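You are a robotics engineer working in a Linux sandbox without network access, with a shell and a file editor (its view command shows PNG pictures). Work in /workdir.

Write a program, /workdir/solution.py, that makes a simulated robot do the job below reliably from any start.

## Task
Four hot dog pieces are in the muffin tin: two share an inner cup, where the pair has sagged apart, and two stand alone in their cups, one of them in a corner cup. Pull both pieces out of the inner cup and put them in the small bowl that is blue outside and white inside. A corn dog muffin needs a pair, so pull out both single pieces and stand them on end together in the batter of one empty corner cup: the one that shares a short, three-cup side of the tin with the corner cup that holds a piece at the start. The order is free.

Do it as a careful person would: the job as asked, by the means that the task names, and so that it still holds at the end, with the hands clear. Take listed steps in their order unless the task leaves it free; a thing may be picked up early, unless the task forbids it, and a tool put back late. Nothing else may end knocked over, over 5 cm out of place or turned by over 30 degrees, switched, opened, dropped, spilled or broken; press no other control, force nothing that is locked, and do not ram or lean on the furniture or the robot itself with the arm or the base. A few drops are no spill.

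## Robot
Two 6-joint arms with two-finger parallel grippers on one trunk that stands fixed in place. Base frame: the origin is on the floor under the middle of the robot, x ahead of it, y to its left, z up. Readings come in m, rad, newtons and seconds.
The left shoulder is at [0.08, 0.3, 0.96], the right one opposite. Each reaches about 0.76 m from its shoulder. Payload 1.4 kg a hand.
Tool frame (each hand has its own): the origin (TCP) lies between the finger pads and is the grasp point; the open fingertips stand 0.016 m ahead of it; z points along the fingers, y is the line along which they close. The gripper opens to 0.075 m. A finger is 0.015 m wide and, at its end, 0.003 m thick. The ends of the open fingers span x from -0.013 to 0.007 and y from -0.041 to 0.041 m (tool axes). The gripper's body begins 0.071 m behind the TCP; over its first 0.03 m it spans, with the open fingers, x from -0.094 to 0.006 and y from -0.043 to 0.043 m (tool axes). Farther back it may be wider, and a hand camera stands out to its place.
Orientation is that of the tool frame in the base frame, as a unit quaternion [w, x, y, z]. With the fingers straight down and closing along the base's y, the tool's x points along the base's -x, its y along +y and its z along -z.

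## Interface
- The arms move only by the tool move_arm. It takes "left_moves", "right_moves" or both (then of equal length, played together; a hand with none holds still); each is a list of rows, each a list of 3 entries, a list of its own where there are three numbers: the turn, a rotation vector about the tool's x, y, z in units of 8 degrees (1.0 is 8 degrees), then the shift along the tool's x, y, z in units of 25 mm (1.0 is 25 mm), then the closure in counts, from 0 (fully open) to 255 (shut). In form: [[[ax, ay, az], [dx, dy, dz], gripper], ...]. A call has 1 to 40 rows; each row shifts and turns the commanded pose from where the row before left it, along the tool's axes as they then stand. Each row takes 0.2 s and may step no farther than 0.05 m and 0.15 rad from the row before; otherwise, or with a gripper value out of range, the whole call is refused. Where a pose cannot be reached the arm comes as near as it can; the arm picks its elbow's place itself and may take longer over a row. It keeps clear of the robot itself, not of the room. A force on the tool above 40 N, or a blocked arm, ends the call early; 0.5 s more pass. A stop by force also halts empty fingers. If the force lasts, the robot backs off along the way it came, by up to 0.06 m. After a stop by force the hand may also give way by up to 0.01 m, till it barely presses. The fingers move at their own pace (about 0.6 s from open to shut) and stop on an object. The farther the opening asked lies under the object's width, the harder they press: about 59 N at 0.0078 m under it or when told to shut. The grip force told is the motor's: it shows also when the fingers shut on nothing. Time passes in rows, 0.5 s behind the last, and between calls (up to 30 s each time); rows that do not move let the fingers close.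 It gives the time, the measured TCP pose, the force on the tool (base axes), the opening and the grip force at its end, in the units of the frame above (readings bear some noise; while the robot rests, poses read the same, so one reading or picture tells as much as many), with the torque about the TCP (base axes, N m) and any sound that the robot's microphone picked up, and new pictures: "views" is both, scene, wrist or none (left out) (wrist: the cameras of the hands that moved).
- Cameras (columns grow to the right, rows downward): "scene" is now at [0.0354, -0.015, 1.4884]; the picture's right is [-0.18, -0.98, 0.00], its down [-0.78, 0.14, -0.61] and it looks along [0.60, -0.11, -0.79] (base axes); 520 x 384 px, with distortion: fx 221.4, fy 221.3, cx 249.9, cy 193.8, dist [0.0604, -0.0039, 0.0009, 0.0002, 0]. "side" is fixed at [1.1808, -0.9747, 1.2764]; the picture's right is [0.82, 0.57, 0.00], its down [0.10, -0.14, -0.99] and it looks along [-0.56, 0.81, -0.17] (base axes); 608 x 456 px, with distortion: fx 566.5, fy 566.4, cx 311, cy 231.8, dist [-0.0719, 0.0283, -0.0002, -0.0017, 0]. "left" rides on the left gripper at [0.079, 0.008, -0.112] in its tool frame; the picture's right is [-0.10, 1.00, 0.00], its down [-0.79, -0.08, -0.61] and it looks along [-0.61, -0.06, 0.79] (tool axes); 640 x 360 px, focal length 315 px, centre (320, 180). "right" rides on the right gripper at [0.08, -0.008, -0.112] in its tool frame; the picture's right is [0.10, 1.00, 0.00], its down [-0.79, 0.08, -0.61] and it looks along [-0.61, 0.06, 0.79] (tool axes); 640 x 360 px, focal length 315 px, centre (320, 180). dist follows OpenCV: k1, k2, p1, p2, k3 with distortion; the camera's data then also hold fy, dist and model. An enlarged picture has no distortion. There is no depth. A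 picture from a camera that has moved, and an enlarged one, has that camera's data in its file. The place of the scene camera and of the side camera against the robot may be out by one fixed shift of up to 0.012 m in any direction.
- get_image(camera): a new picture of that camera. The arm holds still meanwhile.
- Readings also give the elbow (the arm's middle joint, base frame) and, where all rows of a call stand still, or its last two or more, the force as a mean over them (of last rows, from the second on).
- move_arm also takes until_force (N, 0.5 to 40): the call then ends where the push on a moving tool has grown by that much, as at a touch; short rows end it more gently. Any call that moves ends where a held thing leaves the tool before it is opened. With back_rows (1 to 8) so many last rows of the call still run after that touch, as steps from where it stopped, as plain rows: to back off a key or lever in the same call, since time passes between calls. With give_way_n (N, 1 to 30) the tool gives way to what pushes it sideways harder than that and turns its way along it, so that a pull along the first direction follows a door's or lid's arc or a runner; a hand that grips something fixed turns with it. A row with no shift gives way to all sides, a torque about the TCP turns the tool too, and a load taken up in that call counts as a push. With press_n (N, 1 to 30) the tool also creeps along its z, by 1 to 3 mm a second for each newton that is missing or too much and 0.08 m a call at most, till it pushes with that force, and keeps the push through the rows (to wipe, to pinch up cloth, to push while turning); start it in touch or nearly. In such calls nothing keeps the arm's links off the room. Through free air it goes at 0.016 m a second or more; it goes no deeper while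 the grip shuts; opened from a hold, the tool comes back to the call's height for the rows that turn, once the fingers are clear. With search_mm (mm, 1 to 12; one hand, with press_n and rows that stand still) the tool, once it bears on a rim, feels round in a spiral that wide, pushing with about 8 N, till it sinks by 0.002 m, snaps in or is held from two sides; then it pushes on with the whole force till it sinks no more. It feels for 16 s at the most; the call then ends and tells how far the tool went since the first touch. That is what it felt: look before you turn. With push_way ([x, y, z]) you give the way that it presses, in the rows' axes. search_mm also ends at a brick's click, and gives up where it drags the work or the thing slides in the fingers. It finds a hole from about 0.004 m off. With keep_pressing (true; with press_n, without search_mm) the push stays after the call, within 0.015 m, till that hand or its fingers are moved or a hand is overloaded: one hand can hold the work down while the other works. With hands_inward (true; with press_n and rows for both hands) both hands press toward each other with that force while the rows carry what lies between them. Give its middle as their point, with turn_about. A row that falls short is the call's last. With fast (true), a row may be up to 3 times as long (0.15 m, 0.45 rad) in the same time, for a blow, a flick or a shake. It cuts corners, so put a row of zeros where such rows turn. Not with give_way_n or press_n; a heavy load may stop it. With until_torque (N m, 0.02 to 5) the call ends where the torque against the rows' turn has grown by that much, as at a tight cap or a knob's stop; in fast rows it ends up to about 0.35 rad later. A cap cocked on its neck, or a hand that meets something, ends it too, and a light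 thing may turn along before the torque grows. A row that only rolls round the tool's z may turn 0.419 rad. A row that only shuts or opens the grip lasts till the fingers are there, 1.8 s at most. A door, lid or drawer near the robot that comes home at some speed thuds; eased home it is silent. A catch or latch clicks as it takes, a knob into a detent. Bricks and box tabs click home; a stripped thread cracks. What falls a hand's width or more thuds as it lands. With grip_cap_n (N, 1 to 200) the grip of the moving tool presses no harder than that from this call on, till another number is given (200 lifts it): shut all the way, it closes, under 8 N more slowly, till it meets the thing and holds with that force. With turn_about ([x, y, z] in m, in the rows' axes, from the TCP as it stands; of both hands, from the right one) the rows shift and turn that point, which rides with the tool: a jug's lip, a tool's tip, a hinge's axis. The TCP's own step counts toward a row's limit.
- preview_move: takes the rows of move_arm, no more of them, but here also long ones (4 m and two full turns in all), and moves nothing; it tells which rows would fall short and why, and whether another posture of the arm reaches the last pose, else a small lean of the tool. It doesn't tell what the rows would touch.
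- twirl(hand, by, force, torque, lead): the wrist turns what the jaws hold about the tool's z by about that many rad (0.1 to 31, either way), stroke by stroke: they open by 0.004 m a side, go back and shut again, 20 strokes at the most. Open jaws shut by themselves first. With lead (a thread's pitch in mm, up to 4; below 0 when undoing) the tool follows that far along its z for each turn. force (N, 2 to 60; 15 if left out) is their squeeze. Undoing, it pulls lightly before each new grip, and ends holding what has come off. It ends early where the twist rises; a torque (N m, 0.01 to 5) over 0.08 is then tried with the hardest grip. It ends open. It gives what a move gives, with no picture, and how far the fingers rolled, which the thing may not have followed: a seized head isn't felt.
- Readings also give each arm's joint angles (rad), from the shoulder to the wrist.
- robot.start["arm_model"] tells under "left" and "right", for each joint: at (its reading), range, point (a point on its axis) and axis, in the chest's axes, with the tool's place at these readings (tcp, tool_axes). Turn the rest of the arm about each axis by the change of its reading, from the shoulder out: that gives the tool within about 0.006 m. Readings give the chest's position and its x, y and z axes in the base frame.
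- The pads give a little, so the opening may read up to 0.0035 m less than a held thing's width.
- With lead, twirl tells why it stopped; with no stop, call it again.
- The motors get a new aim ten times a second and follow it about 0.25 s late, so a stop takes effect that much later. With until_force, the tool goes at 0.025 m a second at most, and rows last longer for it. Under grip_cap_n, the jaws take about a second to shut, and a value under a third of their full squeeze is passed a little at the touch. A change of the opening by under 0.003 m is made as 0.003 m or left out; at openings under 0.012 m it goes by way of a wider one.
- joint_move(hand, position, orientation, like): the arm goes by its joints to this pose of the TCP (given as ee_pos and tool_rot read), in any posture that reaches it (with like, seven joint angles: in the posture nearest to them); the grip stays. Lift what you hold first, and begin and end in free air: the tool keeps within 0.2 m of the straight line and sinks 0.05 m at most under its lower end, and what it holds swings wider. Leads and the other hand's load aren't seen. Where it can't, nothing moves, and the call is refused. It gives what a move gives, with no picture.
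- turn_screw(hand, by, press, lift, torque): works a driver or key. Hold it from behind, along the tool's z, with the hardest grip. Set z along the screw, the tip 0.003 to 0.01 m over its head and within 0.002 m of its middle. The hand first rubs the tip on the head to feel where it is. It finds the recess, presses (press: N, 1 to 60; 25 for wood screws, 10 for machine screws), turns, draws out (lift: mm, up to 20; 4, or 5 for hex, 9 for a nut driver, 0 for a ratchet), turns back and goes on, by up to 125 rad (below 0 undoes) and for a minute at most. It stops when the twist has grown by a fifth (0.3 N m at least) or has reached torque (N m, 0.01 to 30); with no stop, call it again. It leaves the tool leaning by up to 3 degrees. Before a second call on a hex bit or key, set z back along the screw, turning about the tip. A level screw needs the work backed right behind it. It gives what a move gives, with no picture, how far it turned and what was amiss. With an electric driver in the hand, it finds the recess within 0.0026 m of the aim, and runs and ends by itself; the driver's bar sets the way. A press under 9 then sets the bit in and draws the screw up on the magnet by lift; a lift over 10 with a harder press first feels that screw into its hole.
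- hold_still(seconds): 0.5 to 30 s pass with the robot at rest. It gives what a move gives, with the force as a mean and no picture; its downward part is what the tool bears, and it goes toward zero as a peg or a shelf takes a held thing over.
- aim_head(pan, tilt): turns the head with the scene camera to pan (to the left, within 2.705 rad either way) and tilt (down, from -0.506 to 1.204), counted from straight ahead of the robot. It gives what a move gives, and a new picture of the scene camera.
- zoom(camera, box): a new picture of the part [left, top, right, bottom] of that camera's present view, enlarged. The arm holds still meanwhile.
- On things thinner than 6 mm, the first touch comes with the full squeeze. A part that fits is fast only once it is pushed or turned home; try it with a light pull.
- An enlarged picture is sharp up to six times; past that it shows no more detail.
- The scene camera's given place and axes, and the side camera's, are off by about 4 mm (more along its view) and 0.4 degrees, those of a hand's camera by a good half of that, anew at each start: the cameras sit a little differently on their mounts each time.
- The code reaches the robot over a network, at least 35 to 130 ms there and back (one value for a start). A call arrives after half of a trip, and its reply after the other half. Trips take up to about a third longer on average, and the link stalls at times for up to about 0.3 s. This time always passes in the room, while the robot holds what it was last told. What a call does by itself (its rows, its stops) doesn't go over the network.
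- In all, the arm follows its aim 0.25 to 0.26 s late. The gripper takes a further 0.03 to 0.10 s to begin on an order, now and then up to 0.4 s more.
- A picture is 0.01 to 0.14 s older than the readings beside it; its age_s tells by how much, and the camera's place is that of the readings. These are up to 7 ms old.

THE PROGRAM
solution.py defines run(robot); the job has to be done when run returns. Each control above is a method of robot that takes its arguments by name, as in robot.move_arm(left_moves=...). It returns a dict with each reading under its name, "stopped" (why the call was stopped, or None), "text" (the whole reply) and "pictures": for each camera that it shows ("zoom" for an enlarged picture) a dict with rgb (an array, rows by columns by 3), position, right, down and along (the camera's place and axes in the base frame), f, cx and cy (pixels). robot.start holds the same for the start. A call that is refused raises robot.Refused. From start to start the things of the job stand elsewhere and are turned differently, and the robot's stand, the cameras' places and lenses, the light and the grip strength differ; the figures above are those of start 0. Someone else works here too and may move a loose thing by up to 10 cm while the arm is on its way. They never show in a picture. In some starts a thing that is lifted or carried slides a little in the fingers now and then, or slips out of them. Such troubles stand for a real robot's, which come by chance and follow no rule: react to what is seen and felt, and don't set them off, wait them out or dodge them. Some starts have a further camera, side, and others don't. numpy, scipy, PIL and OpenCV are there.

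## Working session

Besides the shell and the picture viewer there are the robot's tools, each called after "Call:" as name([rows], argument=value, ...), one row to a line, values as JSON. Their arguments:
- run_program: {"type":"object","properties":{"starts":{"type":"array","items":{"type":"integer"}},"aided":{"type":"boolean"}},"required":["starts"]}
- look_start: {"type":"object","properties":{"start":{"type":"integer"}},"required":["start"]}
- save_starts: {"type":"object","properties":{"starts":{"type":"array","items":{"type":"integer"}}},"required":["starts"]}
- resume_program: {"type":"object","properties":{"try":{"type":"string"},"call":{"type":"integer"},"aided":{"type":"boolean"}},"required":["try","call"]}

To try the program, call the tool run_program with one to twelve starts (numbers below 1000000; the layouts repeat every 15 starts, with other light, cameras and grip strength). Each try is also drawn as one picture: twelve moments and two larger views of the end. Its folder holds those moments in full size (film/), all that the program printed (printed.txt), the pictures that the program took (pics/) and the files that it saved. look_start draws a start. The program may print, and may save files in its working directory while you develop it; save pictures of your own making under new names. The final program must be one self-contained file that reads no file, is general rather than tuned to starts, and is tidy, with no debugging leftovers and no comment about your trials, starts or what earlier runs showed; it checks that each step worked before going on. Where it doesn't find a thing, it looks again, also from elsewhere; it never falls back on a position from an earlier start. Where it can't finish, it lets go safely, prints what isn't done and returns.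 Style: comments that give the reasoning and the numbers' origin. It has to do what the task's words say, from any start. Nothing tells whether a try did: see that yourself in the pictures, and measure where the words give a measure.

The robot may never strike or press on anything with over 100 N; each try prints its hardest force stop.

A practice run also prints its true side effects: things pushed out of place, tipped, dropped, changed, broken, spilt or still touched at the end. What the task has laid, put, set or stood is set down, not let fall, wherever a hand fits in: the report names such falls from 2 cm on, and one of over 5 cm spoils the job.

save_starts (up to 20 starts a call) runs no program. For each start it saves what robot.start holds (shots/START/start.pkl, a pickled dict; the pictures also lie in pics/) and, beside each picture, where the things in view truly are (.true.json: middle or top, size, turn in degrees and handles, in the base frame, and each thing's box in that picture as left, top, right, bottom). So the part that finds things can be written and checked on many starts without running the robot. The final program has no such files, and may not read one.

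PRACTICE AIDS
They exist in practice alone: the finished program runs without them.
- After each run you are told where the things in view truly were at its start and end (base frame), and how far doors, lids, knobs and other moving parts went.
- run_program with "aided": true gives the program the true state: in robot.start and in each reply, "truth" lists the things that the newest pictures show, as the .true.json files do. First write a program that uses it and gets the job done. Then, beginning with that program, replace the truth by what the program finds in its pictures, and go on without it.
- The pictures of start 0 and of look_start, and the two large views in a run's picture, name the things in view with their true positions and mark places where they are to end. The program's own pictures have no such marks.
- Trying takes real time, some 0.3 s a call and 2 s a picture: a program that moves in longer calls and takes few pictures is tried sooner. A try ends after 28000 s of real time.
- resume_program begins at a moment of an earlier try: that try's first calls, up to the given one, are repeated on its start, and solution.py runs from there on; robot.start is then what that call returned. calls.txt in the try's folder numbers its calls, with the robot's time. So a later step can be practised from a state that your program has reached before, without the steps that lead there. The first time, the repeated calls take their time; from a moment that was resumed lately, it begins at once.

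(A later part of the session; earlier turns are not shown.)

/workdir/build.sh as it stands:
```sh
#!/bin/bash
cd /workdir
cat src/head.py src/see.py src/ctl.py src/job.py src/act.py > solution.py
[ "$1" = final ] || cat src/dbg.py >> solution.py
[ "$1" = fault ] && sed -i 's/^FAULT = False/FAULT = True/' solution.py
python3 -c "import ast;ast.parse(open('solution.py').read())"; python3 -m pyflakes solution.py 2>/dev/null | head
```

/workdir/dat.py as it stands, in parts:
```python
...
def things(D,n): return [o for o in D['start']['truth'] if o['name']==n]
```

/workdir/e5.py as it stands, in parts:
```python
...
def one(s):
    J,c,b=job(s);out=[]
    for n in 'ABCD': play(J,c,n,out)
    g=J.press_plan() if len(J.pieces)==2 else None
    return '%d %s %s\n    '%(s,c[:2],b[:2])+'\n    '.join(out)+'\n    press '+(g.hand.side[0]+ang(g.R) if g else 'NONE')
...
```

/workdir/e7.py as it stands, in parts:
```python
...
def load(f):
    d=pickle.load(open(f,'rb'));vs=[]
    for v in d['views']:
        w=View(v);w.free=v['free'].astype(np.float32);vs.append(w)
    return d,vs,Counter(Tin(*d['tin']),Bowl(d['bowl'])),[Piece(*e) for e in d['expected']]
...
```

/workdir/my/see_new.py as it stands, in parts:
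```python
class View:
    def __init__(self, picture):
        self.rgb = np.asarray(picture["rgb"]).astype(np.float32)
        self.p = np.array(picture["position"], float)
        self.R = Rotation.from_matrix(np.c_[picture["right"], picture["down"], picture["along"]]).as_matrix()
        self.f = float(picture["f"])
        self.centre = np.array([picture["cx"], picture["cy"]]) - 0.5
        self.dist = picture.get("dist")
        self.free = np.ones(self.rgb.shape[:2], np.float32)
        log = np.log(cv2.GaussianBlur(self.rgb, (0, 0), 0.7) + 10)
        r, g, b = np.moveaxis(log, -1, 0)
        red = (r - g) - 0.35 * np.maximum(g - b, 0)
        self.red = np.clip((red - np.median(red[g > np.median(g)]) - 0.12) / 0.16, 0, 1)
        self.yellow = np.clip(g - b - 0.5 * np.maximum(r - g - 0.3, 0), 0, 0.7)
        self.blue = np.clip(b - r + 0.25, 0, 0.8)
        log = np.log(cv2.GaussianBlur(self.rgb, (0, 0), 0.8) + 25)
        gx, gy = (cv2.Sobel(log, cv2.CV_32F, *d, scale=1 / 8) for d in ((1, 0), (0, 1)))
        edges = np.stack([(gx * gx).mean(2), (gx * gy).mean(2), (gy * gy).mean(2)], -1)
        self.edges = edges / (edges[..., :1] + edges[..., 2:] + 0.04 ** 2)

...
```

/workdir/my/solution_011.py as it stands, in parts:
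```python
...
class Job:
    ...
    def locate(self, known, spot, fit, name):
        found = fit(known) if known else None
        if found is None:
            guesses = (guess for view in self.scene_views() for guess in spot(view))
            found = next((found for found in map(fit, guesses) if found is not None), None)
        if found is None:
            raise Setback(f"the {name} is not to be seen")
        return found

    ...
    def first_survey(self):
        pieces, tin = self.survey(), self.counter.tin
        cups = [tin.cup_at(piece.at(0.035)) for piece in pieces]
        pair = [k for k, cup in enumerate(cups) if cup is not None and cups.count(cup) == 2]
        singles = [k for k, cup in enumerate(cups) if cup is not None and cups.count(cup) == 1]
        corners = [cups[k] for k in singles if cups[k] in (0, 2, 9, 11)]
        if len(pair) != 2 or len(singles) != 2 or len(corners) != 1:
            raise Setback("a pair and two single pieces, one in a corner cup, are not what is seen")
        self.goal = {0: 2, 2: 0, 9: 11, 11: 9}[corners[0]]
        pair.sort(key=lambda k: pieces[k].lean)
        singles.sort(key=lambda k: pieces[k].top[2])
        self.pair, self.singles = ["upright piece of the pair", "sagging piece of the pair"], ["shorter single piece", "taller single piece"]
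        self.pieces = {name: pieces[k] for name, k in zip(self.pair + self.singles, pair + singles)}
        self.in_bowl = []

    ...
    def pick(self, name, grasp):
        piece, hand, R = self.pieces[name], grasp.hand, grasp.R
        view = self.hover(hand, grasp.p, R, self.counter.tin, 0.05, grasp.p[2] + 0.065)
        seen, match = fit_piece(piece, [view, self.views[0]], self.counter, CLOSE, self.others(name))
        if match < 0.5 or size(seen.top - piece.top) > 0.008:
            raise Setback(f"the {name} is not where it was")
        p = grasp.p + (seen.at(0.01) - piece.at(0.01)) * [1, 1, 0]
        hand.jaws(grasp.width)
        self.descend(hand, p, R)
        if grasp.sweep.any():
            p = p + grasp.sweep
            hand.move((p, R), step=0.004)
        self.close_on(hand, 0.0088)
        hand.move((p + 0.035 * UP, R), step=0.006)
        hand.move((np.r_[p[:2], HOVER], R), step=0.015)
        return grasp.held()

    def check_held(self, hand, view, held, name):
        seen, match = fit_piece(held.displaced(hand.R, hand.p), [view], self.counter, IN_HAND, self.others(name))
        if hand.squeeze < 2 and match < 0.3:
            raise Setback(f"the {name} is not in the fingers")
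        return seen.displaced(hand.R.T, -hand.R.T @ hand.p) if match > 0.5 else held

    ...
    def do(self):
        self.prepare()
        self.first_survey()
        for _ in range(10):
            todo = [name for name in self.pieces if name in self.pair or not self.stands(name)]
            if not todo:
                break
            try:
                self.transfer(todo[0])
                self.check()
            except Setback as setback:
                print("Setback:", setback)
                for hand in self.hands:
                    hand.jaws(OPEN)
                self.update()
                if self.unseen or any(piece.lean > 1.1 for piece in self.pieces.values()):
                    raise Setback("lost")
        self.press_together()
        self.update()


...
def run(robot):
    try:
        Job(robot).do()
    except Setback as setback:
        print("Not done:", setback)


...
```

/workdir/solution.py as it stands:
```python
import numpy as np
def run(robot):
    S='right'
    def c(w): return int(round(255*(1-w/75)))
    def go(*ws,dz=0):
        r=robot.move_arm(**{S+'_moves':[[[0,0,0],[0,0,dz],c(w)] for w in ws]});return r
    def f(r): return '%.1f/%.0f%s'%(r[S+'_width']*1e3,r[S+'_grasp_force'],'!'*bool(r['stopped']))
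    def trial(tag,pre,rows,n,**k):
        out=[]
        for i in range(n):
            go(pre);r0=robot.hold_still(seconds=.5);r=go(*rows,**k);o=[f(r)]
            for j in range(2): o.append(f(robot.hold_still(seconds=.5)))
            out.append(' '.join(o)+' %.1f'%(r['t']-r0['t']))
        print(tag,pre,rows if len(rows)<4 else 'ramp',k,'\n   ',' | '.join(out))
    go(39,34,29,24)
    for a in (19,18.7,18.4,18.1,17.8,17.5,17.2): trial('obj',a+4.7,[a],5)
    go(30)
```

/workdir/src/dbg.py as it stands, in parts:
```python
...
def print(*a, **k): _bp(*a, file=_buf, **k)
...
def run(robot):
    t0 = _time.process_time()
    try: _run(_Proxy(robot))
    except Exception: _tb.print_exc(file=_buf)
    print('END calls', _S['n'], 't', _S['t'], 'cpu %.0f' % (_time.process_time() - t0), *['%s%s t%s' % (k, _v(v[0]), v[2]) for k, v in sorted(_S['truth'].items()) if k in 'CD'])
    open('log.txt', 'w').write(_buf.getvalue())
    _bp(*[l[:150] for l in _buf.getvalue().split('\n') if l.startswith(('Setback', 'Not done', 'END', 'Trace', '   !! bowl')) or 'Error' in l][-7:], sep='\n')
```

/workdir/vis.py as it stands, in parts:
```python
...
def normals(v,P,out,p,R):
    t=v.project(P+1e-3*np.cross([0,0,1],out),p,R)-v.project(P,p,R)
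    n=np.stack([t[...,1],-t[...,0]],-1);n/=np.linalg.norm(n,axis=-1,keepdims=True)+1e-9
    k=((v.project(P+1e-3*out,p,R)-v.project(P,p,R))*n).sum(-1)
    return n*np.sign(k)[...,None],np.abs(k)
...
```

```bash
cd /workdir && mkdir -p my/src_018 && cp src/*.py my/src_018/
cat > src/head.py <<'EOF'
"""Moves the sagged pair of hot dog pieces to the blue bowl and stands the two single pieces in the free corner cup.

The arms' readings are a centimetre and some degrees off, while a piece is only 9 mm thick. So the tin serves as the
measuring frame: each picture is fitted to the rims of its twelve cups, which tells where the camera, and with it the
hand, really is. The pieces are fitted to the red outlines in three such pictures. The job is a loop of "look, then do
the next thing that is missing", so a piece that slipped or toppled, or a bowl that was moved, is just a new state.

Units are metres, radians and newtons; places are in the base frame unless noted.
"""
from contextlib import suppress

import cv2
import numpy as np
from scipy import ndimage
from scipy.optimize import least_squares, linear_sum_assignment
from scipy.spatial.transform import Rotation

# Sizes of the kitchen's things. Where they stand and how they are turned is found in the pictures.
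WORKTOP = 0.91                                  # height of the counter
TIN_TOP = WORKTOP + 0.031
TIN_HALF = np.array([0.172, 0.138])             # half of the tin's length and width
CUPS = np.array([[x, y, 0] for x in (-0.126, -0.042, 0.042, 0.126) for y in (-0.087, 0, 0.087)])  # from its middle
CORNER_MATES = {0: 2, 2: 0, 9: 11, 11: 9}       # corner cups that share a three-cup side, as indices into CUPS
CUP_RIM = 0.0345                                # radius
CUP_FLOOR = WORKTOP + 0.002
BATTER = TIN_TOP + 0.004                        # its highest lumps
BOWL_RIM = 0.074                                # radius
BOWL_TOP = WORKTOP + 0.067
BOWL_FLOOR = WORKTOP + 0.007
PIECE_HALF = np.array([0.010, 0.0048, 0.010])   # a split sausage: half width, half thickness, rounding of its end
PIECE_LENGTH = 0.056                            # middle of the range, 5 to 6.5 cm; each one is measured

# The gripper, from the robot's description (tool frame).
OPEN = 0.075
TIP = np.array([0.007, 0, 0.016])
CAMERA = np.array([0.079, 0, -0.112])

UP = np.array([0.0, 0.0, 1.0])
CLOSING = np.array([0.0, 1.0, 0.0])             # the fingers' line of closing in the tool frame


class Setback(Exception):
    """A step did not go as planned; the job takes a fresh look and goes on from what it sees."""


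def turn(vector):
    """Rotation matrix of a rotation vector."""
    return cv2.Rodrigues(np.asarray(vector, float))[0]


def turn_vector(matrix):
    return Rotation.from_matrix(matrix).as_rotvec()


def size(vector):
    return np.linalg.norm(vector, axis=-1)


def unit(vector):
    return vector / (size(vector)[..., None] + 1e-12)


def level(angle):
    """Horizontal unit vector with this heading."""
    return np.stack([np.cos(angle), np.sin(angle), 0 * angle], -1)


def heading(vector):
    return np.arctan2(vector[..., 1], vector[..., 0])


def grid(*values):
    """All combinations of the values, as one flat array for each."""
    return [v.ravel() for v in np.meshgrid(*values)]
EOF
cat > src/see.py <<'EOF'


# ---------------------------------------------------------------------------------------------------------------------
# Pictures, the tin and the bowl
# ---------------------------------------------------------------------------------------------------------------------

def blur(image, sigma):
    return cv2.GaussianBlur(image, (0, 0), sigma)


def sample(image, pixels):
    """The image's values at any array of pixel places; zero outside. OpenCV wants them in rows of limited length."""
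    shape, count = pixels.shape[:-1], pixels.size // 2
    flat = np.zeros(((count // 1024 + 1) * 1024, 2), np.float32)
    flat[:count] = np.clip(pixels.reshape(-1, 2), -1e4, 1e4)
    values = cv2.remap(image, flat.reshape(-1, 1024, 2), None, cv2.INTER_LINEAR)
    return values.reshape((-1,) + image.shape[2:])[:count].reshape(shape + image.shape[2:])


def edge_across(edges, pixels, normal):
    """How clear an edge (0 to 1) runs across the given normals."""
    e, x, y = sample(edges, pixels), normal[..., 0], normal[..., 1]
    return e[..., 0] * x * x + 2 * e[..., 1] * x * y + e[..., 2] * y * y


class View:
    """A picture with its camera's place p and axes R, and the colour and edge maps that the fits work on."""

    def __init__(self, picture):
        self.rgb = np.asarray(picture["rgb"]).astype(np.float32)
        self.p = np.array(picture["position"], float)
        self.R = Rotation.from_matrix(np.c_[picture["right"], picture["down"], picture["along"]]).as_matrix()
        self.f = float(picture["f"])
        self.centre = np.array([picture["cx"], picture["cy"]]) - 0.5
        self.dist = picture.get("dist")
        self.free = np.ones(self.rgb.shape[:2], np.float32)     # 0 where the gripper is in the way

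        # Differences of logarithms ignore brightness. Batter has red over green too, but also green over blue, hence
        # the second term; the median of the picture's brighter half takes out the camera's colour cast.
        r, g, b = np.moveaxis(np.log(blur(self.rgb, 0.7) + 10), -1, 0)
        red = (r - g) - 0.35 * np.maximum(g - b, 0)
        self.red = np.clip((red - np.median(red[g > np.median(g)]) - 0.12) / 0.16, 0, 1)
        self.yellow = np.clip(g - b - 0.5 * np.maximum(r - g - 0.3, 0), 0, 0.7)
        self.blue = np.clip(b - r + 0.25, 0, 0.8)

        # Edge strength saturates at 4 % of contrast a pixel, so that glints count no more than faint rims.
        log = np.log(blur(self.rgb, 0.8) + 25)
        gx, gy = (cv2.Sobel(log, cv2.CV_32F, *order, scale=1 / 8) for order in ((1, 0), (0, 1)))
        edges = np.stack([(gx * gx).mean(2), (gx * gy).mean(2), (gy * gy).mean(2)], -1)
        self.edges = edges / (edges[..., :1] + edges[..., 2:] + 0.04 ** 2)

    def displace(self, R, t):
        self.p, self.R = R @ self.p + t, R @ self.R

    def project(self, points):
        d = (points - self.p) @ self.R
        xy = d[..., :2] / np.maximum(d[..., 2:], 1e-3)
        if self.dist is not None:
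            r2 = np.minimum((xy ** 2).sum(-1, keepdims=True), 4)
            xy = xy * (1 + self.dist[0] * r2 + self.dist[1] * r2 ** 2)
        return xy * self.f + self.centre

    def rays(self, pixels):
        """Lines of sight, for a picture without distortion."""
        xy = (pixels - self.centre) / self.f
        return unit(np.concatenate([xy, np.ones_like(xy[..., :1])], -1) @ self.R.T)

    def outward(self, points, out):
        """For points on a level rim: its outward normal in the picture, and the pixels to a millimetre that way."""
        here = self.project(points)
        along = self.project(points + 0.001 * np.cross(UP, out)) - here
        normal = unit(np.stack([along[..., 1], -along[..., 0]], -1))
        per_mm = ((self.project(points + 0.001 * out) - here) * normal).sum(-1, keepdims=True)
        return normal * np.sign(per_mm), np.abs(per_mm)


class Tin:
    def __init__(self, centre, yaw):
        self.centre, self.yaw = np.array([centre[0], centre[1], TIN_TOP]), yaw
        self.axes = turn(yaw * UP)
        self.cups = self.centre + CUPS @ self.axes.T

    def rim(self, density):
        """Points on the cups' rims and their outward directions."""
        count = 3 * density // 10
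        out = np.tile(level(np.arange(count) * 2 * np.pi / count), (len(CUPS), 1))
        return np.repeat(self.cups, count, 0) + CUP_RIM * out, out

    def probes(self, view):
        """Rim points, their directions, points that should have the colour, points that should not, the colour."""
        rim, out = self.rim(40)
        return rim, out, rim - 0.0195 * out - 0.005 * UP, rim + 0.0075 * out, view.yellow

    def outside(self, points):
        """How far the points lie beyond the tin's edge, seen from above; negative over the tin."""
        return (np.abs((points - self.centre) @ self.axes)[..., :2] - TIN_HALF).max(-1)

    def cup_at(self, point):
        distances = size((self.cups - point)[:, :2])
        return int(distances.argmin()) if distances.min() < CUP_RIM else None

    def surface(self, points):
        """How low a fingertip may go: a little into the batter, but not near a cup's wall, where it would hook."""
        offset = (points - self.centre) @ self.axes
        x, y = (np.abs(offset[..., k, None] - np.unique(CUPS[:, k])).min(-1) for k in (0, 1))
        return TIN_TOP - np.clip(1.5 * (CUP_RIM - 0.007 - np.hypot(x, y)), 0, 0.008)


class Bowl:
    def __init__(self, centre):
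        self.centre = np.array([centre[0], centre[1], BOWL_TOP])

    def rim(self, density):
        out = level(np.arange(density) * 2 * np.pi / density)
        return self.centre + BOWL_RIM * out, out

    def probes(self, view):
        """As for the tin: on the camera's side it is blue just under the rim and white just behind it."""
        rim, out = self.rim(60)
        wall = level(heading(view.p - self.centre) + np.linspace(-1.1, 1.1, 60))
        near = self.centre + BOWL_RIM * wall
        return rim, out, near - 0.008 * UP, near - 0.008 * wall, view.blue

    def radius(self, points):
        return size((points - self.centre)[..., :2])

    def floor(self, points):
        """Height of the inside: flat for 3 cm round the middle, then a quarter ellipse up to the rim."""
        r = np.clip(self.radius(points), 0.03, BOWL_RIM) / BOWL_RIM
        return BOWL_TOP - (BOWL_TOP - BOWL_FLOOR) * np.sqrt((1 - r ** 2) / (1 - (0.03 / BOWL_RIM) ** 2))

    def red_area(self, view):
        """Square metres of red that show within the rim."""
        inside = np.zeros_like(view.red)
        cv2.fillConvexPoly(inside, view.project(self.rim(40)[0]).astype(np.int32), 1)
        return (view.red * inside > 0.7).sum() * (size(self.centre - view.p) / view.f) ** 2


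class Counter:
    """The worktop with the tin and the bowl on it, as something to stand on, keep clear of and hide behind."""

    def __init__(self, tin=None, bowl=None):
        self.tin, self.bowl = tin, bowl

    def height(self, points):
        z = np.where(self.tin.outside(points) < 0.003, self.tin.surface(points), WORKTOP)
        return np.where(self.bowl.radius(points) < BOWL_RIM, self.bowl.floor(points), z)

    def clearance(self, points):
        """Distance to the worktop, the tin or the bowl's wall, which is given 5 mm of spare room."""
        r, z = self.bowl.radius(points), points[..., 2]
        tin = np.maximum(self.tin.outside(points), z - self.tin.surface(points))
        angle = np.linspace(0.45, np.pi / 2, 16)
        profile = np.c_[BOWL_RIM * np.sin(angle), BOWL_TOP - (BOWL_TOP - WORKTOP) * np.cos(angle)]
        wall = size(np.stack([r, np.where(r > BOWL_RIM, np.maximum(z, BOWL_TOP), z)], -1)[..., None, :] - profile)
        return np.min([z - WORKTOP, tin, wall.min(-1) - 0.005], 0)

    def hidden(self, view, points):
        """Whether the tin, its batter or the bowl's wall may lie between a point and the camera."""
        steps = points[:, None] + unit(view.p - points)[:, None] * np.arange(0, 0.12, 0.004)[:, None]
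        in_bowl = self.bowl.radius(steps) < BOWL_RIM
        through_wall = (in_bowl != in_bowl[:, :1]) & (steps[..., 2] < BOWL_TOP)
        in_tin = (self.tin.outside(steps) < 0) & (steps[..., 2] < BATTER - 0.001)
        return (through_wall | in_tin).any(1)


def worktop_grid(height):
    """Places within the arms' reach, 4 mm apart."""
    x, y = np.mgrid[0.25:0.92:0.004, -0.8:0.8:0.004]
    return np.stack([x, y, np.full_like(x, height)], -1)


def spot_tins(view):
    """The likeliest rough place of the tin: evenly yellow in all twelve cups, and on none of the metal between."""
    places = worktop_grid(TIN_TOP)
    yellow = blur(sample(view.yellow, view.project(places)), 2.0)
    metal = np.array([[x, y, 0] for x in (-0.084, 0, 0.084) for y in (-0.125, -0.0435, 0.0435, 0.125)])
    padded, (rows, columns) = np.pad(yellow, 50), yellow.shape

    def yellow_at(offsets, yaw):
        cells = np.round(offsets @ turn(yaw * UP).T / 0.004).astype(int) + 50
        return np.stack([padded[i:i + rows, j:j + columns] for i, j, _ in cells])

    found = []
    for yaw in np.radians(np.arange(-90, 90, 3)):
        cups, between = yellow_at(CUPS, yaw), yellow_at(metal, yaw)
        score = cups.mean(0) - cups.std(0) - between.mean(0) - between.std(0)
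        found.append((score.max(), Tin(places.reshape(-1, 3)[score.argmax()], yaw)))
    return [max(found, key=lambda entry: entry[0])[1]]


def spot_bowls(view):
    """Up to four rough places, the best first, where a rim of the bowl's size is blue outside and not inside."""
    places = worktop_grid(BOWL_TOP)
    wall = level(heading(view.p - places)[..., None] + np.linspace(-0.9, 0.9, 9))
    near = places[..., None, :] + BOWL_RIM * wall
    outside = sample(view.blue, view.project(near - 0.009 * UP))
    inside = sample(view.blue, view.project(near - 0.02 * wall))
    score = (outside - inside).mean(-1) - 0.5 * outside.std(-1)
    peaks = np.flatnonzero((score == ndimage.maximum_filter(score, 31)) & (score > 0.02))
    return [Bowl(places.reshape(-1, 3)[k]) for k in peaks[np.argsort(-score.flat[peaks])[:4]]]


def misplacement(x, pivot):
    """Rotation and translation for a shift x[:3] and a turn x[3:] about the pivot."""
    R = turn(x[3:])
    return R, pivot + x[:3] - R @ pivot


def search_rims(view, thing, pivot, spread, seed):
    """Rough misplacement of a thing in a picture: draws many, keeps the best 50, and draws again round those.

    The maps are blurred at first, and colour then counts most, so that the search is drawn in from afar.
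    """
    rng = np.random.default_rng(seed)
    rim, out, coloured, plain, colour = thing.probes(view)
    normal, _ = view.outward(rim, out)
    points = np.concatenate([rim, rim + 0.0075 * out, coloured, plain]) - pivot
    mean, cov = np.zeros(6), np.diag(spread ** 2)
    for step, sigma in enumerate((4, 4, 3, 3, 2, 2, 1.5, 1.2, 1, 1)):
        x = rng.multivariate_normal(mean, cov, 500 if step else 2500)
        turns = Rotation.from_rotvec(x[:, 3:]).as_matrix().transpose(0, 2, 1)
        pixels = view.project(points @ turns + x[:, None, :3] + pivot).reshape(len(x), 4, -1, 2)
        edge = edge_across(blur(view.edges, sigma), pixels[:, :2], normal)
        tint = sample(blur(colour, sigma), pixels[:, 2:])
        free = sample(view.free, pixels)
        score = free[:, :2].min(1) * (edge[:, 0] - edge[:, 1])
        score += 0.4 * sigma * free[:, 2:].min(1) * (tint[:, 0] - tint[:, 1])
        best = x[np.argsort(0.1 * ((x / spread) ** 2).sum(1) - score.sum(1))[:50]]
        mean, cov = best.mean(0), 1.3 * np.cov(best.T) + np.diag((0.02 * spread) ** 2)
    return mean


def fit_rims(view, thing, pivot, spread, seed=0):
    """The motion (R, t) that carries the thing to where the picture shows it, and the share of its rims that fit.

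    spread holds the expected sizes of the shift and of the turn about the pivot.
    """
    x = search_rims(view, thing, pivot, spread, seed)
    rim, out = thing.rim(130)

    def seen_at(x):
        R, t = misplacement(x, pivot)
        return rim @ R.T + t

    for window in (7, 5, 4, 3, 2.5, 2.5):
        # Each rim point looks this many pixels either way for an edge with plain metal or worktop 5 mm outside it;
        # that tells the rim from the edges of the batter within.
        pixels = view.project(seen_at(x))
        normal, per_mm = view.outward(seen_at(x), out)
        offsets = np.linspace(-window, window, 21)
        lip, gap = np.maximum(0.6 * per_mm, 0.5), np.maximum(4.5 * per_mm, 2.5)

        def edge(shifts):
            lines = [pixels[:, None] + (offsets + shift)[..., None] * normal[:, None] for shift in shifts]
            return np.mean([edge_across(view.edges, line, normal[:, None]) for line in lines], 0)

        strength = (edge([-lip, 0, lip]) - edge([gap, 1.4 * gap])) * np.exp(-0.5 * (offsets / window) ** 2)
        peak = strength.max(1)
        near = np.abs(offsets - offsets[strength.argmax(1), None]) < 0.8 * window
        weight = near * np.maximum(strength - 0.7 * peak[:, None], 0)
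        found = pixels + (weight @ offsets / (weight.sum(1) + 1e-9))[:, None] * normal
        visible = sample(view.free, np.stack([pixels, pixels + (1.4 * gap + window) * normal])).min(0) > 0.99
        used = visible & (peak > 0.1)

        def miss(x):
            """In units of 0.7 pixels or 0.7 mm, whichever is more."""
            return ((view.project(seen_at(x)) - found) * normal).sum(1) / (0.7 * np.hypot(1, per_mm[:, 0]))

        def residuals(x):
            r = miss(x)[used] * 2.5 / window    # grows only logarithmically below, so that false edges pull little
            return np.r_[np.sign(r) * np.sqrt(np.log1p(r ** 2) * peak[used]) * window / 5, x / spread]

        x = least_squares(residuals, x, x_scale=spread, max_nfev=15).x
    return misplacement(x, pivot), (used & (np.abs(miss(x)) < 1.2)).sum() / max(visible.sum(), 40)


# ---------------------------------------------------------------------------------------------------------------------
# The pieces
# ---------------------------------------------------------------------------------------------------------------------

FRINGE = np.array([0.0005, 0.0007, 0])      # blur makes the red patch this much wider than the piece
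UPRIGHT = 0.4       # batter holds a piece up to about this lean; beyond it, it sinks against the cup's rim (45 degrees)
SLANTED = 0.95      # up to this lean, closing fingers can right a piece about its foot
LYING = 1.35        # beyond this lean, either end may be taken for the top

# How far a fit may stray from its guess: shift of the top (3), turn about the piece's own axes (3), length.
LOOSE = np.array([0.01, 0.01, 0.01, 0.3, 0.3, 0.4, 0.003])
CLOSE = np.array([0.003, 0.003, 0.002, 0.05, 0.05, 0.1, 0.001])
IN_HAND = np.array([0.0025, 0.0015, 0.0025, 0.03, 0.05, 0.05, 0.002])


class Piece:
    """A flat stick with rounded ends: its top, the direction up from its foot, and the normal of its broad face."""

    def __init__(self, top, up, face, length=PIECE_LENGTH):
        self.top, self.up, self.length = np.array(top), unit(up), length
        self.face = unit(face - (face @ self.up) * self.up)
        self.axes = np.c_[np.cross(self.face, self.up), self.face, self.up]
        self.foot = self.at(length)
        self.middle = self.at(length / 2)
        self.lean = np.arccos(min(abs(self.up[2]), 1))

    def at(self, depth):
        """The point on its axis so far from the top."""
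        return self.top - np.multiply.outer(depth, self.up)

    def displaced(self, R, t):
        return Piece(R @ self.top + t, R @ self.up, R @ self.face, self.length)

    def reversed(self):
        return Piece(self.foot, -self.up, self.face, self.length)

    def spun(self, angle):
        return Piece(self.top, self.up, turn(angle * self.up) @ self.face, self.length)

    def varied(self, x):
        axes = self.axes @ turn(x[3:6])
        return Piece(self.top + x[:3], axes[:, 2], axes[:, 1], self.length + x[6])

    def half_width(self, direction):
        return size(direction @ self.axes[:, :2] * PIECE_HALF[:2])

    def distance(self, points):
        """To its surface, taken as 5 mm round a flat core."""
        depth = np.clip((self.top - points) @ self.up, 0.005, self.length - 0.005)
        offset = (points - self.at(depth)) @ self.axes
        offset[..., 0] = np.maximum(np.abs(offset[..., 0]) - 0.005, 0)
        return size(offset) - 0.005

    def outline(self, view, pixels):
        """For each pixel: its distance from the axis, 1 on the outline of an ellipsoid swept along it; and from where."""
        ends = self.at(np.array([PIECE_HALF[2], self.length - PIECE_HALF[2]]))
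        top, foot, *spokes = view.project(np.r_[ends, ends[0] + (self.axes * (PIECE_HALF + FRINGE)).T])
        spokes = np.array(spokes) - top
        scale = np.linalg.cholesky(np.linalg.inv(spokes.T @ spokes + 0.01 * np.eye(2)))
        u, line = (pixels - top) @ scale, (foot - top) @ scale
        share = np.clip(u @ line / (line @ line + 1e-9), 0, 1)
        return size(u - share[:, None] * line), ends[0] + share[:, None] * (ends[1] - ends[0])

    def cover(self, view, pixels, softness):
        """1 inside the outline and 0 outside, with a soft edge that a fit can feel its way along."""
        return 0.5 + 0.5 * np.tanh((1 - self.outline(view, pixels)[0]) / softness)


def patch_round(piece, view, counter, margin):
    """Pixels, 1.2 mm apart, on and round a piece, without those where it may be hidden."""
    per_m = view.f / size(piece.middle - view.p)
    ends, pad = view.project(np.array([piece.top, piece.foot])), (PIECE_HALF[0] + margin) * per_m
    low, high = np.clip([ends.min(0) - pad, ends.max(0) + pad], 0, view.red.shape[::-1])
    step = 0.0012 * per_m
    pixels = np.mgrid[low[0]:high[0] + 1:step, low[1]:high[1] + 1:step].reshape(2, -1).T
    reach, points = piece.outline(view, pixels)
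    keep = (reach < 1 + margin / 0.005) & (sample(view.free, pixels) > 0.99)
    keep[keep] = (sample(view.red, pixels[keep]) > 0.7) | ~counter.hidden(view, points[keep] - 0.003 * UP)
    return pixels[keep]


def fit_piece(guess, views, counter, spread, others=()):
    """The piece whose outlines best cover the red that the others leave, and its match: overlap over union."""
    x = np.zeros(7)
    for margin, softness in ((0.014, 0.6), (0.008, 0.35), (0.006, 0.25)):
        patches = []
        for view in views:
            pixels = patch_round(guess.varied(x), view, counter, margin)
            ahead = [other for other in others if (other.middle - view.p) @ view.R[:, 2] > 0.06]
            taken = np.max([np.zeros(len(pixels))] + [other.cover(view, pixels, softness) for other in ahead], 0)
            patches.append((view, pixels, sample(view.red, pixels), taken))

        def residuals(x):
            piece = guess.varied(x)     # neighbouring pixels err alike, so each counts for only 0.4
            return np.concatenate([0.4 * (np.maximum(piece.cover(view, pixels, softness), taken) - red)
                                   for view, pixels, red, taken in patches] + [x / spread])

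        x = least_squares(residuals, x, x_scale=spread, max_nfev=12).x
    piece, shared, either = guess.varied(x), 0, 0
    for view, pixels, red, taken in patches:
        inside, own = piece.outline(view, pixels)[0] < 1, taken < 0.3
        shared += (red * inside)[own].sum()
        either += np.maximum(red, inside)[own].sum()
    return piece, shared / max(either, 120 * len(views))    # a speck is no match: 120 pixels are 1 cm of a piece


def red_points(views, counter, centre, radius):
    """Points of a 2.5 mm lattice over the counter that are red in two views and in all that can see them."""
    x, y, z = np.mgrid[-radius:radius:0.0025, -radius:radius:0.0025, WORKTOP + 0.002:WORKTOP + 0.085:0.0025]
    points = np.stack([x + centre[0], y + centre[1], z], -1).reshape(-1, 3)
    points = points[sum(sample(view.red * view.free, view.project(points)) > 0.5 for view in views) >= 2]
    points = points[(points[:, 2] > counter.height(points)) & (counter.bowl.radius(points) > BOWL_RIM - 0.025)]
    for view in views:
        pixels = view.project(points)
        in_sight = (sample(view.free, pixels) > 0.99) & ~counter.hidden(view, points + 0.003 * UP)
        points = points[~in_sight | (sample(view.red, pixels) > 0.5)]
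    return points


def guesses_for(cluster, counter):
    """A piece along the cluster's long way and, over a cup, also pieces that stand in it, facing three ways."""
    middle = cluster.mean(0)

    def along(up, face):
        return Piece(middle + up * ((cluster - middle) @ up).max(), up, face)

    long_way = np.linalg.svd(cluster - middle, full_matrices=False)[2][0]
    long_way *= np.sign(long_way[2])
    guesses = [along(long_way, UP + 0.1 * CLOSING)]
    cup = counter.tin.cup_at(middle - 0.01 * long_way)
    if cup is not None:
        up = unit(middle - counter.tin.cups[cup] + 0.06 * UP)
        guesses += [along(up, face) for face in level(np.radians([30, 90, 150]))]
    return guesses


def rests_outside_bowl(piece, counter):
    """Lines of sight to different red things can cross in mid-air; a real piece rests on something."""
    axis = piece.at(np.linspace(0, piece.length, 12))
    return counter.bowl.radius(piece.middle) > BOWL_RIM - 0.005 and (axis[:, 2] - counter.height(axis)).min() < 0.012


def find_pieces(views, counter, centre, radius, expected=()):
    """All pieces round centre, outside the bowl: the expected ones that still match, then whatever red is left."""

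    def best_fit(guesses, others):
        return max((fit_piece(guess, views, counter, LOOSE, others) for guess in guesses), key=lambda fit: fit[1])

    def refit(pieces, spins, least):
        """Fits each in turn beside the others, and drops the worst till all match at least so well."""
        pieces = list(pieces)
        while pieces:
            matches = [0] * len(pieces)
            for k in 2 * list(range(len(pieces))):
                pieces[k], matches[k] = best_fit(map(pieces[k].spun, spins), pieces[:k] + pieces[k + 1:])
            if min(matches) > least:
                break
            del pieces[np.argmin(matches)]
        return pieces

    # A true fit matches by 0.8 to 0.9. The bar is higher for expected pieces, lest a stale place hide a fallen one.
    points, pieces = red_points(views, counter, centre, radius), refit(expected, [0], 0.72)
    confirmed = len(pieces)
    for piece in pieces:
        points = points[piece.distance(points) > 0.005]
    for _ in range(12):
        if len(points) < 25:
            break
        sparse = points[::len(points) // 400 + 1]
        densest = sparse[(size(sparse[:, None] - sparse) < 0.012).sum(1).argmax()]
        near = size(points - densest) < 0.025
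        piece, match = best_fit(guesses_for(points[near], counter), pieces)
        explained = piece.distance(points) < 0.005
        if match > 0.5 and explained.sum() > 20 and rests_outside_bowl(piece, counter):
            pieces.append(piece if piece.up[2] > 0 else piece.reversed())
            points = points[~explained]
        else:
            points = points[~near]
    # Outlines are much alike for mirrored facings, so new pieces are fitted from three facings.
    return pieces if len(pieces) == confirmed else refit(pieces, np.radians([0, 60, -60]), 0.5)


# ---------------------------------------------------------------------------------------------------------------------
# The gripper in its own camera's picture
# ---------------------------------------------------------------------------------------------------------------------

# Corners of a finger in the tool frame, y from its pad: a wedge that widens from the tip to the gripper's body.
FINGER = np.array([[0.007, 0, 0.016], [0.001, 0, 0.016], [0.007, 0.003, 0.016], [0.001, 0.003, 0.016], [-0.015, 0, 0],
                   [0.007, 0, -0.062], [0.007, 0.024, -0.062], [-0.07, 0, -0.062], [-0.07, 0.024, -0.062]])


def mask_gripper(view, p, R, width):
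    for side in (1, -1):
        corners = (FINGER + width / 2 * CLOSING) * [1, side, 1]
        outline = cv2.convexHull(view.project(p + corners @ R.T).astype(np.int32))
        cv2.fillConvexPoly(view.free, outline, 0)
        cv2.polylines(view.free, [outline], True, 0, 9)
    view.free[int(view.project(p + R @ [0.007, 0, -0.055])[1]):] = 0


def find_fingertip(brightness, guess):
    """The point of the dark finger that rises into a 40 pixel window round the guess, if it stands out clearly."""
    corner = np.round(guess).astype(int) - 20
    grey = brightness[corner[1]:corner[1] + 44, corner[0]:corner[0] + 41]
    finger, behind = np.percentile(grey[-12:], 20), np.percentile(grey[:12], 30)
    labels, _ = ndimage.label(grey < 0.55 * finger + 0.45 * behind)
    if behind < 1.8 * finger + 10 or not labels[-1].any():
        return None
    rows, columns = np.nonzero(labels == np.bincount(labels[-1][labels[-1] > 0]).argmax())
    pointed = rows.min() > 2 and np.ptp(columns[rows < rows.min() + 8]) < 20
    return corner + [columns[rows < rows.min() + 3].mean(), rows.min() - 0.5] if pointed else None


def mount_error(view, brightness, p, R):
    """How far (tool axes; up to some 4 mm) the camera sits off its given place, from the open fingers' tips."""
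    tips = p + np.array([TIP + side * (OPEN / 2 + 0.0019) * CLOSING for side in (1, -1)]) @ R.T
    found = [find_fingertip(brightness, guess) for guess in view.project(tips)]
    if any(pixel is None for pixel in found):
        return None
    return least_squares(lambda x: np.r_[(view.project(tips - R @ x) - found).ravel(), x / 0.004],
                         np.zeros(3), x_scale=0.001).x
EOF
python3 e7.py runs/018_start25/sv01.pkl A 0.06
```

```text
mid[-32 100 947] lean 12>148 f75 L56
mid[-35   8 943] lean 9>-136 f96 L56
mid[-116  100  939] lean 5>-154 f98 L56
mid[-43 -24 939] lean 41>-107 f89 L56
{'A': (array([-36.,   9., 943.]), 8.0, 6), 'B': (array([-46., -27., 942.]), 174.0, 45), 'C': (array([-117.,   99.,  941.]), 0.0, 5), 'D': (array([-33., 101., 945.]), -14.0, 10)}
```

```bash
cd /workdir && cat > src/ctl.py <<'EOF'


# ---------------------------------------------------------------------------------------------------------------------
# Arms and grippers
# ---------------------------------------------------------------------------------------------------------------------

HOVER = WORKTOP + 0.14      # travel height of the TCP: a held piece's foot clears the bowl and other pieces by 2 cm

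# Friction leaves each joint this far short of its aim, on the side it came from.
PLAY = np.array([0.003, 0.014, 0.008, 0.007, 0.004, 0.004])

# The grip is set by the opening, since a cap on the force is passed at the touch, which crushes food. The force grows
# by 7.6 N a millimetre, so the first opening of each list holds a piece (9 by 19 mm) with 4 to 8 N; the further ones
# are for a piece that is thinner, dented or at a slant.
THIN_OPENINGS = [0.0081, 0.0078, 0.0074, 0.0069]
WIDE_OPENINGS = [0.0181, 0.0170, 0.0158, 0.0144]
RUN_UP = 0.0047             # the gripper does not make changes under 3 mm truly, so each opening is met from afar
HELD, GENTLE = 3, 18        # newtons: enough for a piece of a few grams; most that it is left to bear


def tool_axes(yaw, tilt):
    """Fingers that close along a level line and are tilted from straight down toward the heading yaw."""
    ahead, side = level(np.asarray(yaw)), level(np.asarray(yaw) + np.pi / 2)
    fingers = np.sin(tilt)[..., None] * ahead - np.cos(tilt)[..., None] * UP
    return np.stack([np.cross(side, fingers), side, fingers], -1)


class Arm:
    """Kinematics from the robot's arm model, for many poses at once."""
    JOINTS = [0, 1, 3, 4, 5, 6]     # the third of the seven readings belongs to no moving joint
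    ELBOW = 2

    def __init__(self, start, side):
        model = start["arm_model"][side]
        chest = np.array(start["chest position"])
        self.rest = np.array(model["at"])[self.JOINTS]
        self.points = np.array(model["point"])[self.JOINTS] + chest
        self.axes = unit(np.array(model["axis"])[self.JOINTS])
        self.cross = [np.cross(np.eye(3), axis) for axis in self.axes]
        self.tcp = np.array(model["tcp"]) + chest
        self.tool = Rotation.from_matrix(np.array(model["tool_axes"]).T).as_matrix()
        limits = np.array(model["range"])[self.JOINTS]
        self.low, self.high = limits[:, 0] + 0.05, limits[:, 1] - 0.05
        self.low[self.ELBOW] = 0.5      # it is straight at 0.24, and near that the robot may bend it the wrong way

    def chain(self, q):
        """The tool's places and axes, and the joints' points and axes, for rows of joint angles."""
        R, t, points, axes = np.tile(np.eye(3), (len(q), 1, 1)), 0, [], []
        for point, axis, K, angle in zip(self.points, self.axes, self.cross, (q - self.rest).T[..., None, None]):
            points.append(R @ point + t)
            axes.append(R @ axis)
            R = R @ (np.eye(3) + np.sin(angle) * K + (1 - np.cos(angle)) * K @ K)
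            t = points[-1] - R @ point
        return R @ self.tcp + t, R @ self.tool, np.stack(points, 1), np.stack(axes, 1)

    def pose(self, q):
        p, R = self.chain(q[None])[:2]
        return p[0], R[0]

    def solve(self, p, R, q):
        """Joint angles for each pose by damped least squares from q, and what is missed; 1 rad counts as 4 cm."""
        q = np.tile(np.clip(q, self.low, self.high), (len(p), 1))
        for _ in range(30):
            here, axes_now, points, axes = self.chain(q)
            error = np.c_[p - here, 0.04 * turn_vector(R @ axes_now.transpose(0, 2, 1))]
            J = np.concatenate([np.cross(axes, here[:, None] - points), 0.04 * axes], 2)
            for _ in range(2):      # the second pass does without the joints that press against a limit
                step = np.linalg.solve(J @ J.transpose(0, 2, 1) + 2e-5 * np.eye(6), J @ error[..., None])[..., 0]
                J[((q <= self.low) & (step < 0)) | ((q >= self.high) & (step > 0))] = 0
            largest = np.abs(step).max(1, keepdims=True)
            if largest.max() < 2e-4:
                break
            q = np.clip(q + step * 0.3 / np.maximum(largest, 0.3), self.low, self.high)
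        return q, size(error)


class Hand:
    """One arm with its gripper and camera. p and R are the tool's pose as corrected by the latest picture."""

    def __init__(self, robot, side):
        self.robot, self.side, self.arm = robot, side, Arm(robot.start, side)
        self.sign = 1 if side == "left" else -1
        self.shoulder = self.arm.points[0]
        self.shift, self.twist = np.zeros(3), np.eye(3)     # from the pose as read to the true one
        self.mount, self.brightest = np.zeros(3), 0         # the camera's offset, and the picture it is found in
        self.closure = 0
        self.read(robot.start)
        self.aim = self.sent_aim = self.arm.pose(self.q)    # the commanded pose, which rows are steps from
        self.way = np.zeros(6)                              # which way each joint last went
        self.trim = np.zeros(6)                             # what it lagged beyond its PLAY in this descent

    def read(self, reply):
        self.q = np.array(reply[self.side + "_joint angles"])[Arm.JOINTS]
        w, x, y, z = reply[self.side + "_tool_rot"]
        self.read_p = np.array(reply[self.side + "_ee_pos"])
        self.read_R = Rotation.from_quat([x, y, z, w]).as_matrix()
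        self.width = reply[self.side + "_width"]
        self.squeeze = reply[self.side + "_grasp_force"]

    @property
    def p(self):
        return self.read_p + self.shift

    @property
    def R(self):
        return self.read_R @ self.twist

    def joints_for(self, p, R):
        return self.arm.solve(p - self.shift, R @ self.twist.T, self.q)

    def send(self, rows, **options):
        try:
            reply = self.robot.move_arm(**{self.side + "_moves": rows}, **options)
        except self.robot.Refused as refusal:
            self.aim = self.sent_aim
            raise Setback(f"the {self.side} arm refused a move: {refusal}") from None
        self.read(reply)
        self.sent_aim = self.aim
        if reply["stopped"] or any("out of reach" in key for key in reply):
            self.aim = self.sent_aim = self.read_p, self.read_R     # the robot then commands where it is
            raise Setback(reply["stopped"] or f"a pose is out of the {self.side} arm's reach")
        return reply

    def rows_to(self, p, R):
        """Rows from the commanded pose to this one, within the limits of 0.05 m and 0.15 rad a row."""
        p0, R0 = self.aim
        spin = turn_vector(R0.T @ R)
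        count = int(max(size(p - p0) / 0.045, size(spin) / 0.14)) + 1
        self.aim = p, R
        shifts = [(p - p0) @ R0 @ turn(spin * row / count) / count for row in range(count)]
        return [[(np.degrees(spin) / count / 8).tolist(), (shift / 0.025).tolist(), self.closure] for shift in shifts]

    def path(self, poses, step):
        """Joint angles along straight lines through the poses, at most step apart."""
        path, p0, R0 = [], self.p, self.R
        for p, R in poses:
            spin = turn_vector(R0.T @ R)
            count = int(max(size(p - p0) / step, size(spin) / min(0.12, 6 * step))) + 1
            path += [(p0 + share * (p - p0), R0 @ turn(share * spin)) for share in np.arange(1, count + 1) / count]
            p0, R0 = p, R
        return self.joints_for(*map(np.array, zip(*path)))[0]

    def follow(self, path, ways=0):
        """Commands each joint ahead of the path by its play, the way that it goes unless ways names one."""
        rows, anchor = [], self.q
        for q in path:
            moving = np.abs(q - anchor) > 0.002
            self.way = np.where(ways, ways, np.where(moving, np.sign(q - anchor), self.way))
            anchor = np.where(moving, q, anchor)
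            lead = q + self.way * PLAY + self.trim
            rows += self.rows_to(*self.arm.pose(np.clip(lead, self.arm.low - 0.025, self.arm.high + 0.025)))
            if len(rows) > 30:      # a call takes 40
                self.send(rows)
                rows = []
        if rows:
            self.send(rows)

    def move(self, *poses, step=0.03):
        """Good to about 5 mm. A row lasts 0.2 s, so step sets the speed."""
        self.trim = np.zeros(6)
        self.follow(self.path(poses, step))

    def creep(self, p, R, heights=(0.001, 0, 0)):
        """Goes down through these heights over p, making up for most of what each joint lags at each."""
        above, there = self.joints_for(np.array([p + 0.012 * UP, p]), np.array([R, R]))[0]
        downward = np.sign(there - above) * (np.abs(there - above) > 0.005)
        for height in heights:
            if self.p[2] - p[2] > max(height, 0.0012):
                path = self.path([(p + height * UP, R)], 0.005)
                self.follow(path, downward)
                self.trim = self.trim + 0.6 * np.clip(path[-1] - self.q, -0.015, 0.015)

    def lower(self, p, R):
        """Good to about 2 mm, since no joint turns back on the last 3 cm. After an overshoot it starts over."""
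        for _ in range(3):
            self.move((p + 0.03 * UP, R), step=0.015)
            self.creep(p, R, (0.018, 0.009, 0.003, 0.001, 0, 0))
            if self.p[2] - p[2] > -0.0025:
                break

    def rise(self):
        """Straight up to the travel height, slowly for the 3 cm that a piece sticks in the batter."""
        p, R = self.p, self.R
        if p[2] < HOVER - 0.035:
            self.move((p + 0.03 * UP, R), step=0.006)
        if p[2] < HOVER - 0.01:
            self.move((np.r_[p[:2], HOVER], R), step=0.015)

    def jaws(self, *widths):
        """A piece that shifts between closing fingers can stop the call; the readings tell what came of it."""
        closures = [int(round(255 * (1 - np.clip(width / OPEN, 0, 1)))) for width in widths]
        self.closure = closures[-1]
        with suppress(Setback):
            self.send([[[0, 0, 0], [0, 0, 0], closure] for closure in closures])

    def narrow(self, width):
        """Closes by 5 mm a row, so that a piece is nudged over, not flicked."""
        self.jaws(*np.arange(self.width - 0.005, width + 0.003, -0.005), width)

    def steady_squeeze(self):
        """The grip force once the fingers rest, for they may overshoot and open again; a crushing one at once."""
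        for _ in range(6):
            width, squeeze = self.width, self.squeeze
            if squeeze > 40:
                break
            self.read(self.robot.hold_still(seconds=0.5))
            if abs(self.width - width) < 0.0005 and abs(self.squeeze - squeeze) < 2.5:
                break
        return self.squeeze

    def pinch(self, across):
        """Closes on a piece's faces, or across its width, by narrower and narrower openings till it is held."""
        if not across:
            self.narrow(THIN_OPENINGS[0] + RUN_UP)
            across = self.squeeze > GENTLE and self.steady_squeeze() > GENTLE
        for opening in (WIDE_OPENINGS if across else []) + THIN_OPENINGS:
            for _ in range(3):
                if abs(self.width - opening - RUN_UP) > 0.002:
                    self.narrow(opening + RUN_UP)
                if self.squeeze < GENTLE:
                    self.jaws(opening)
                if self.steady_squeeze() < GENTLE:
                    break
                opening += 0.0003
            else:
                raise Setback("the fingers get no gentle hold")
            if self.squeeze > HELD:
                return
        raise Setback("the fingers met nothing")

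    def view(self):
        """A picture from this hand's camera, placed by the corrected pose; a still row brings fresh readings too."""
        reply = self.send([[[0, 0, 0], [0, 0, 0], self.closure]], views="wrist")
        view = View(reply["pictures"][self.side])
        if self.width > OPEN - 0.001:
            # The dark fingers stay put while the background changes, so they show best in the brightest of all.
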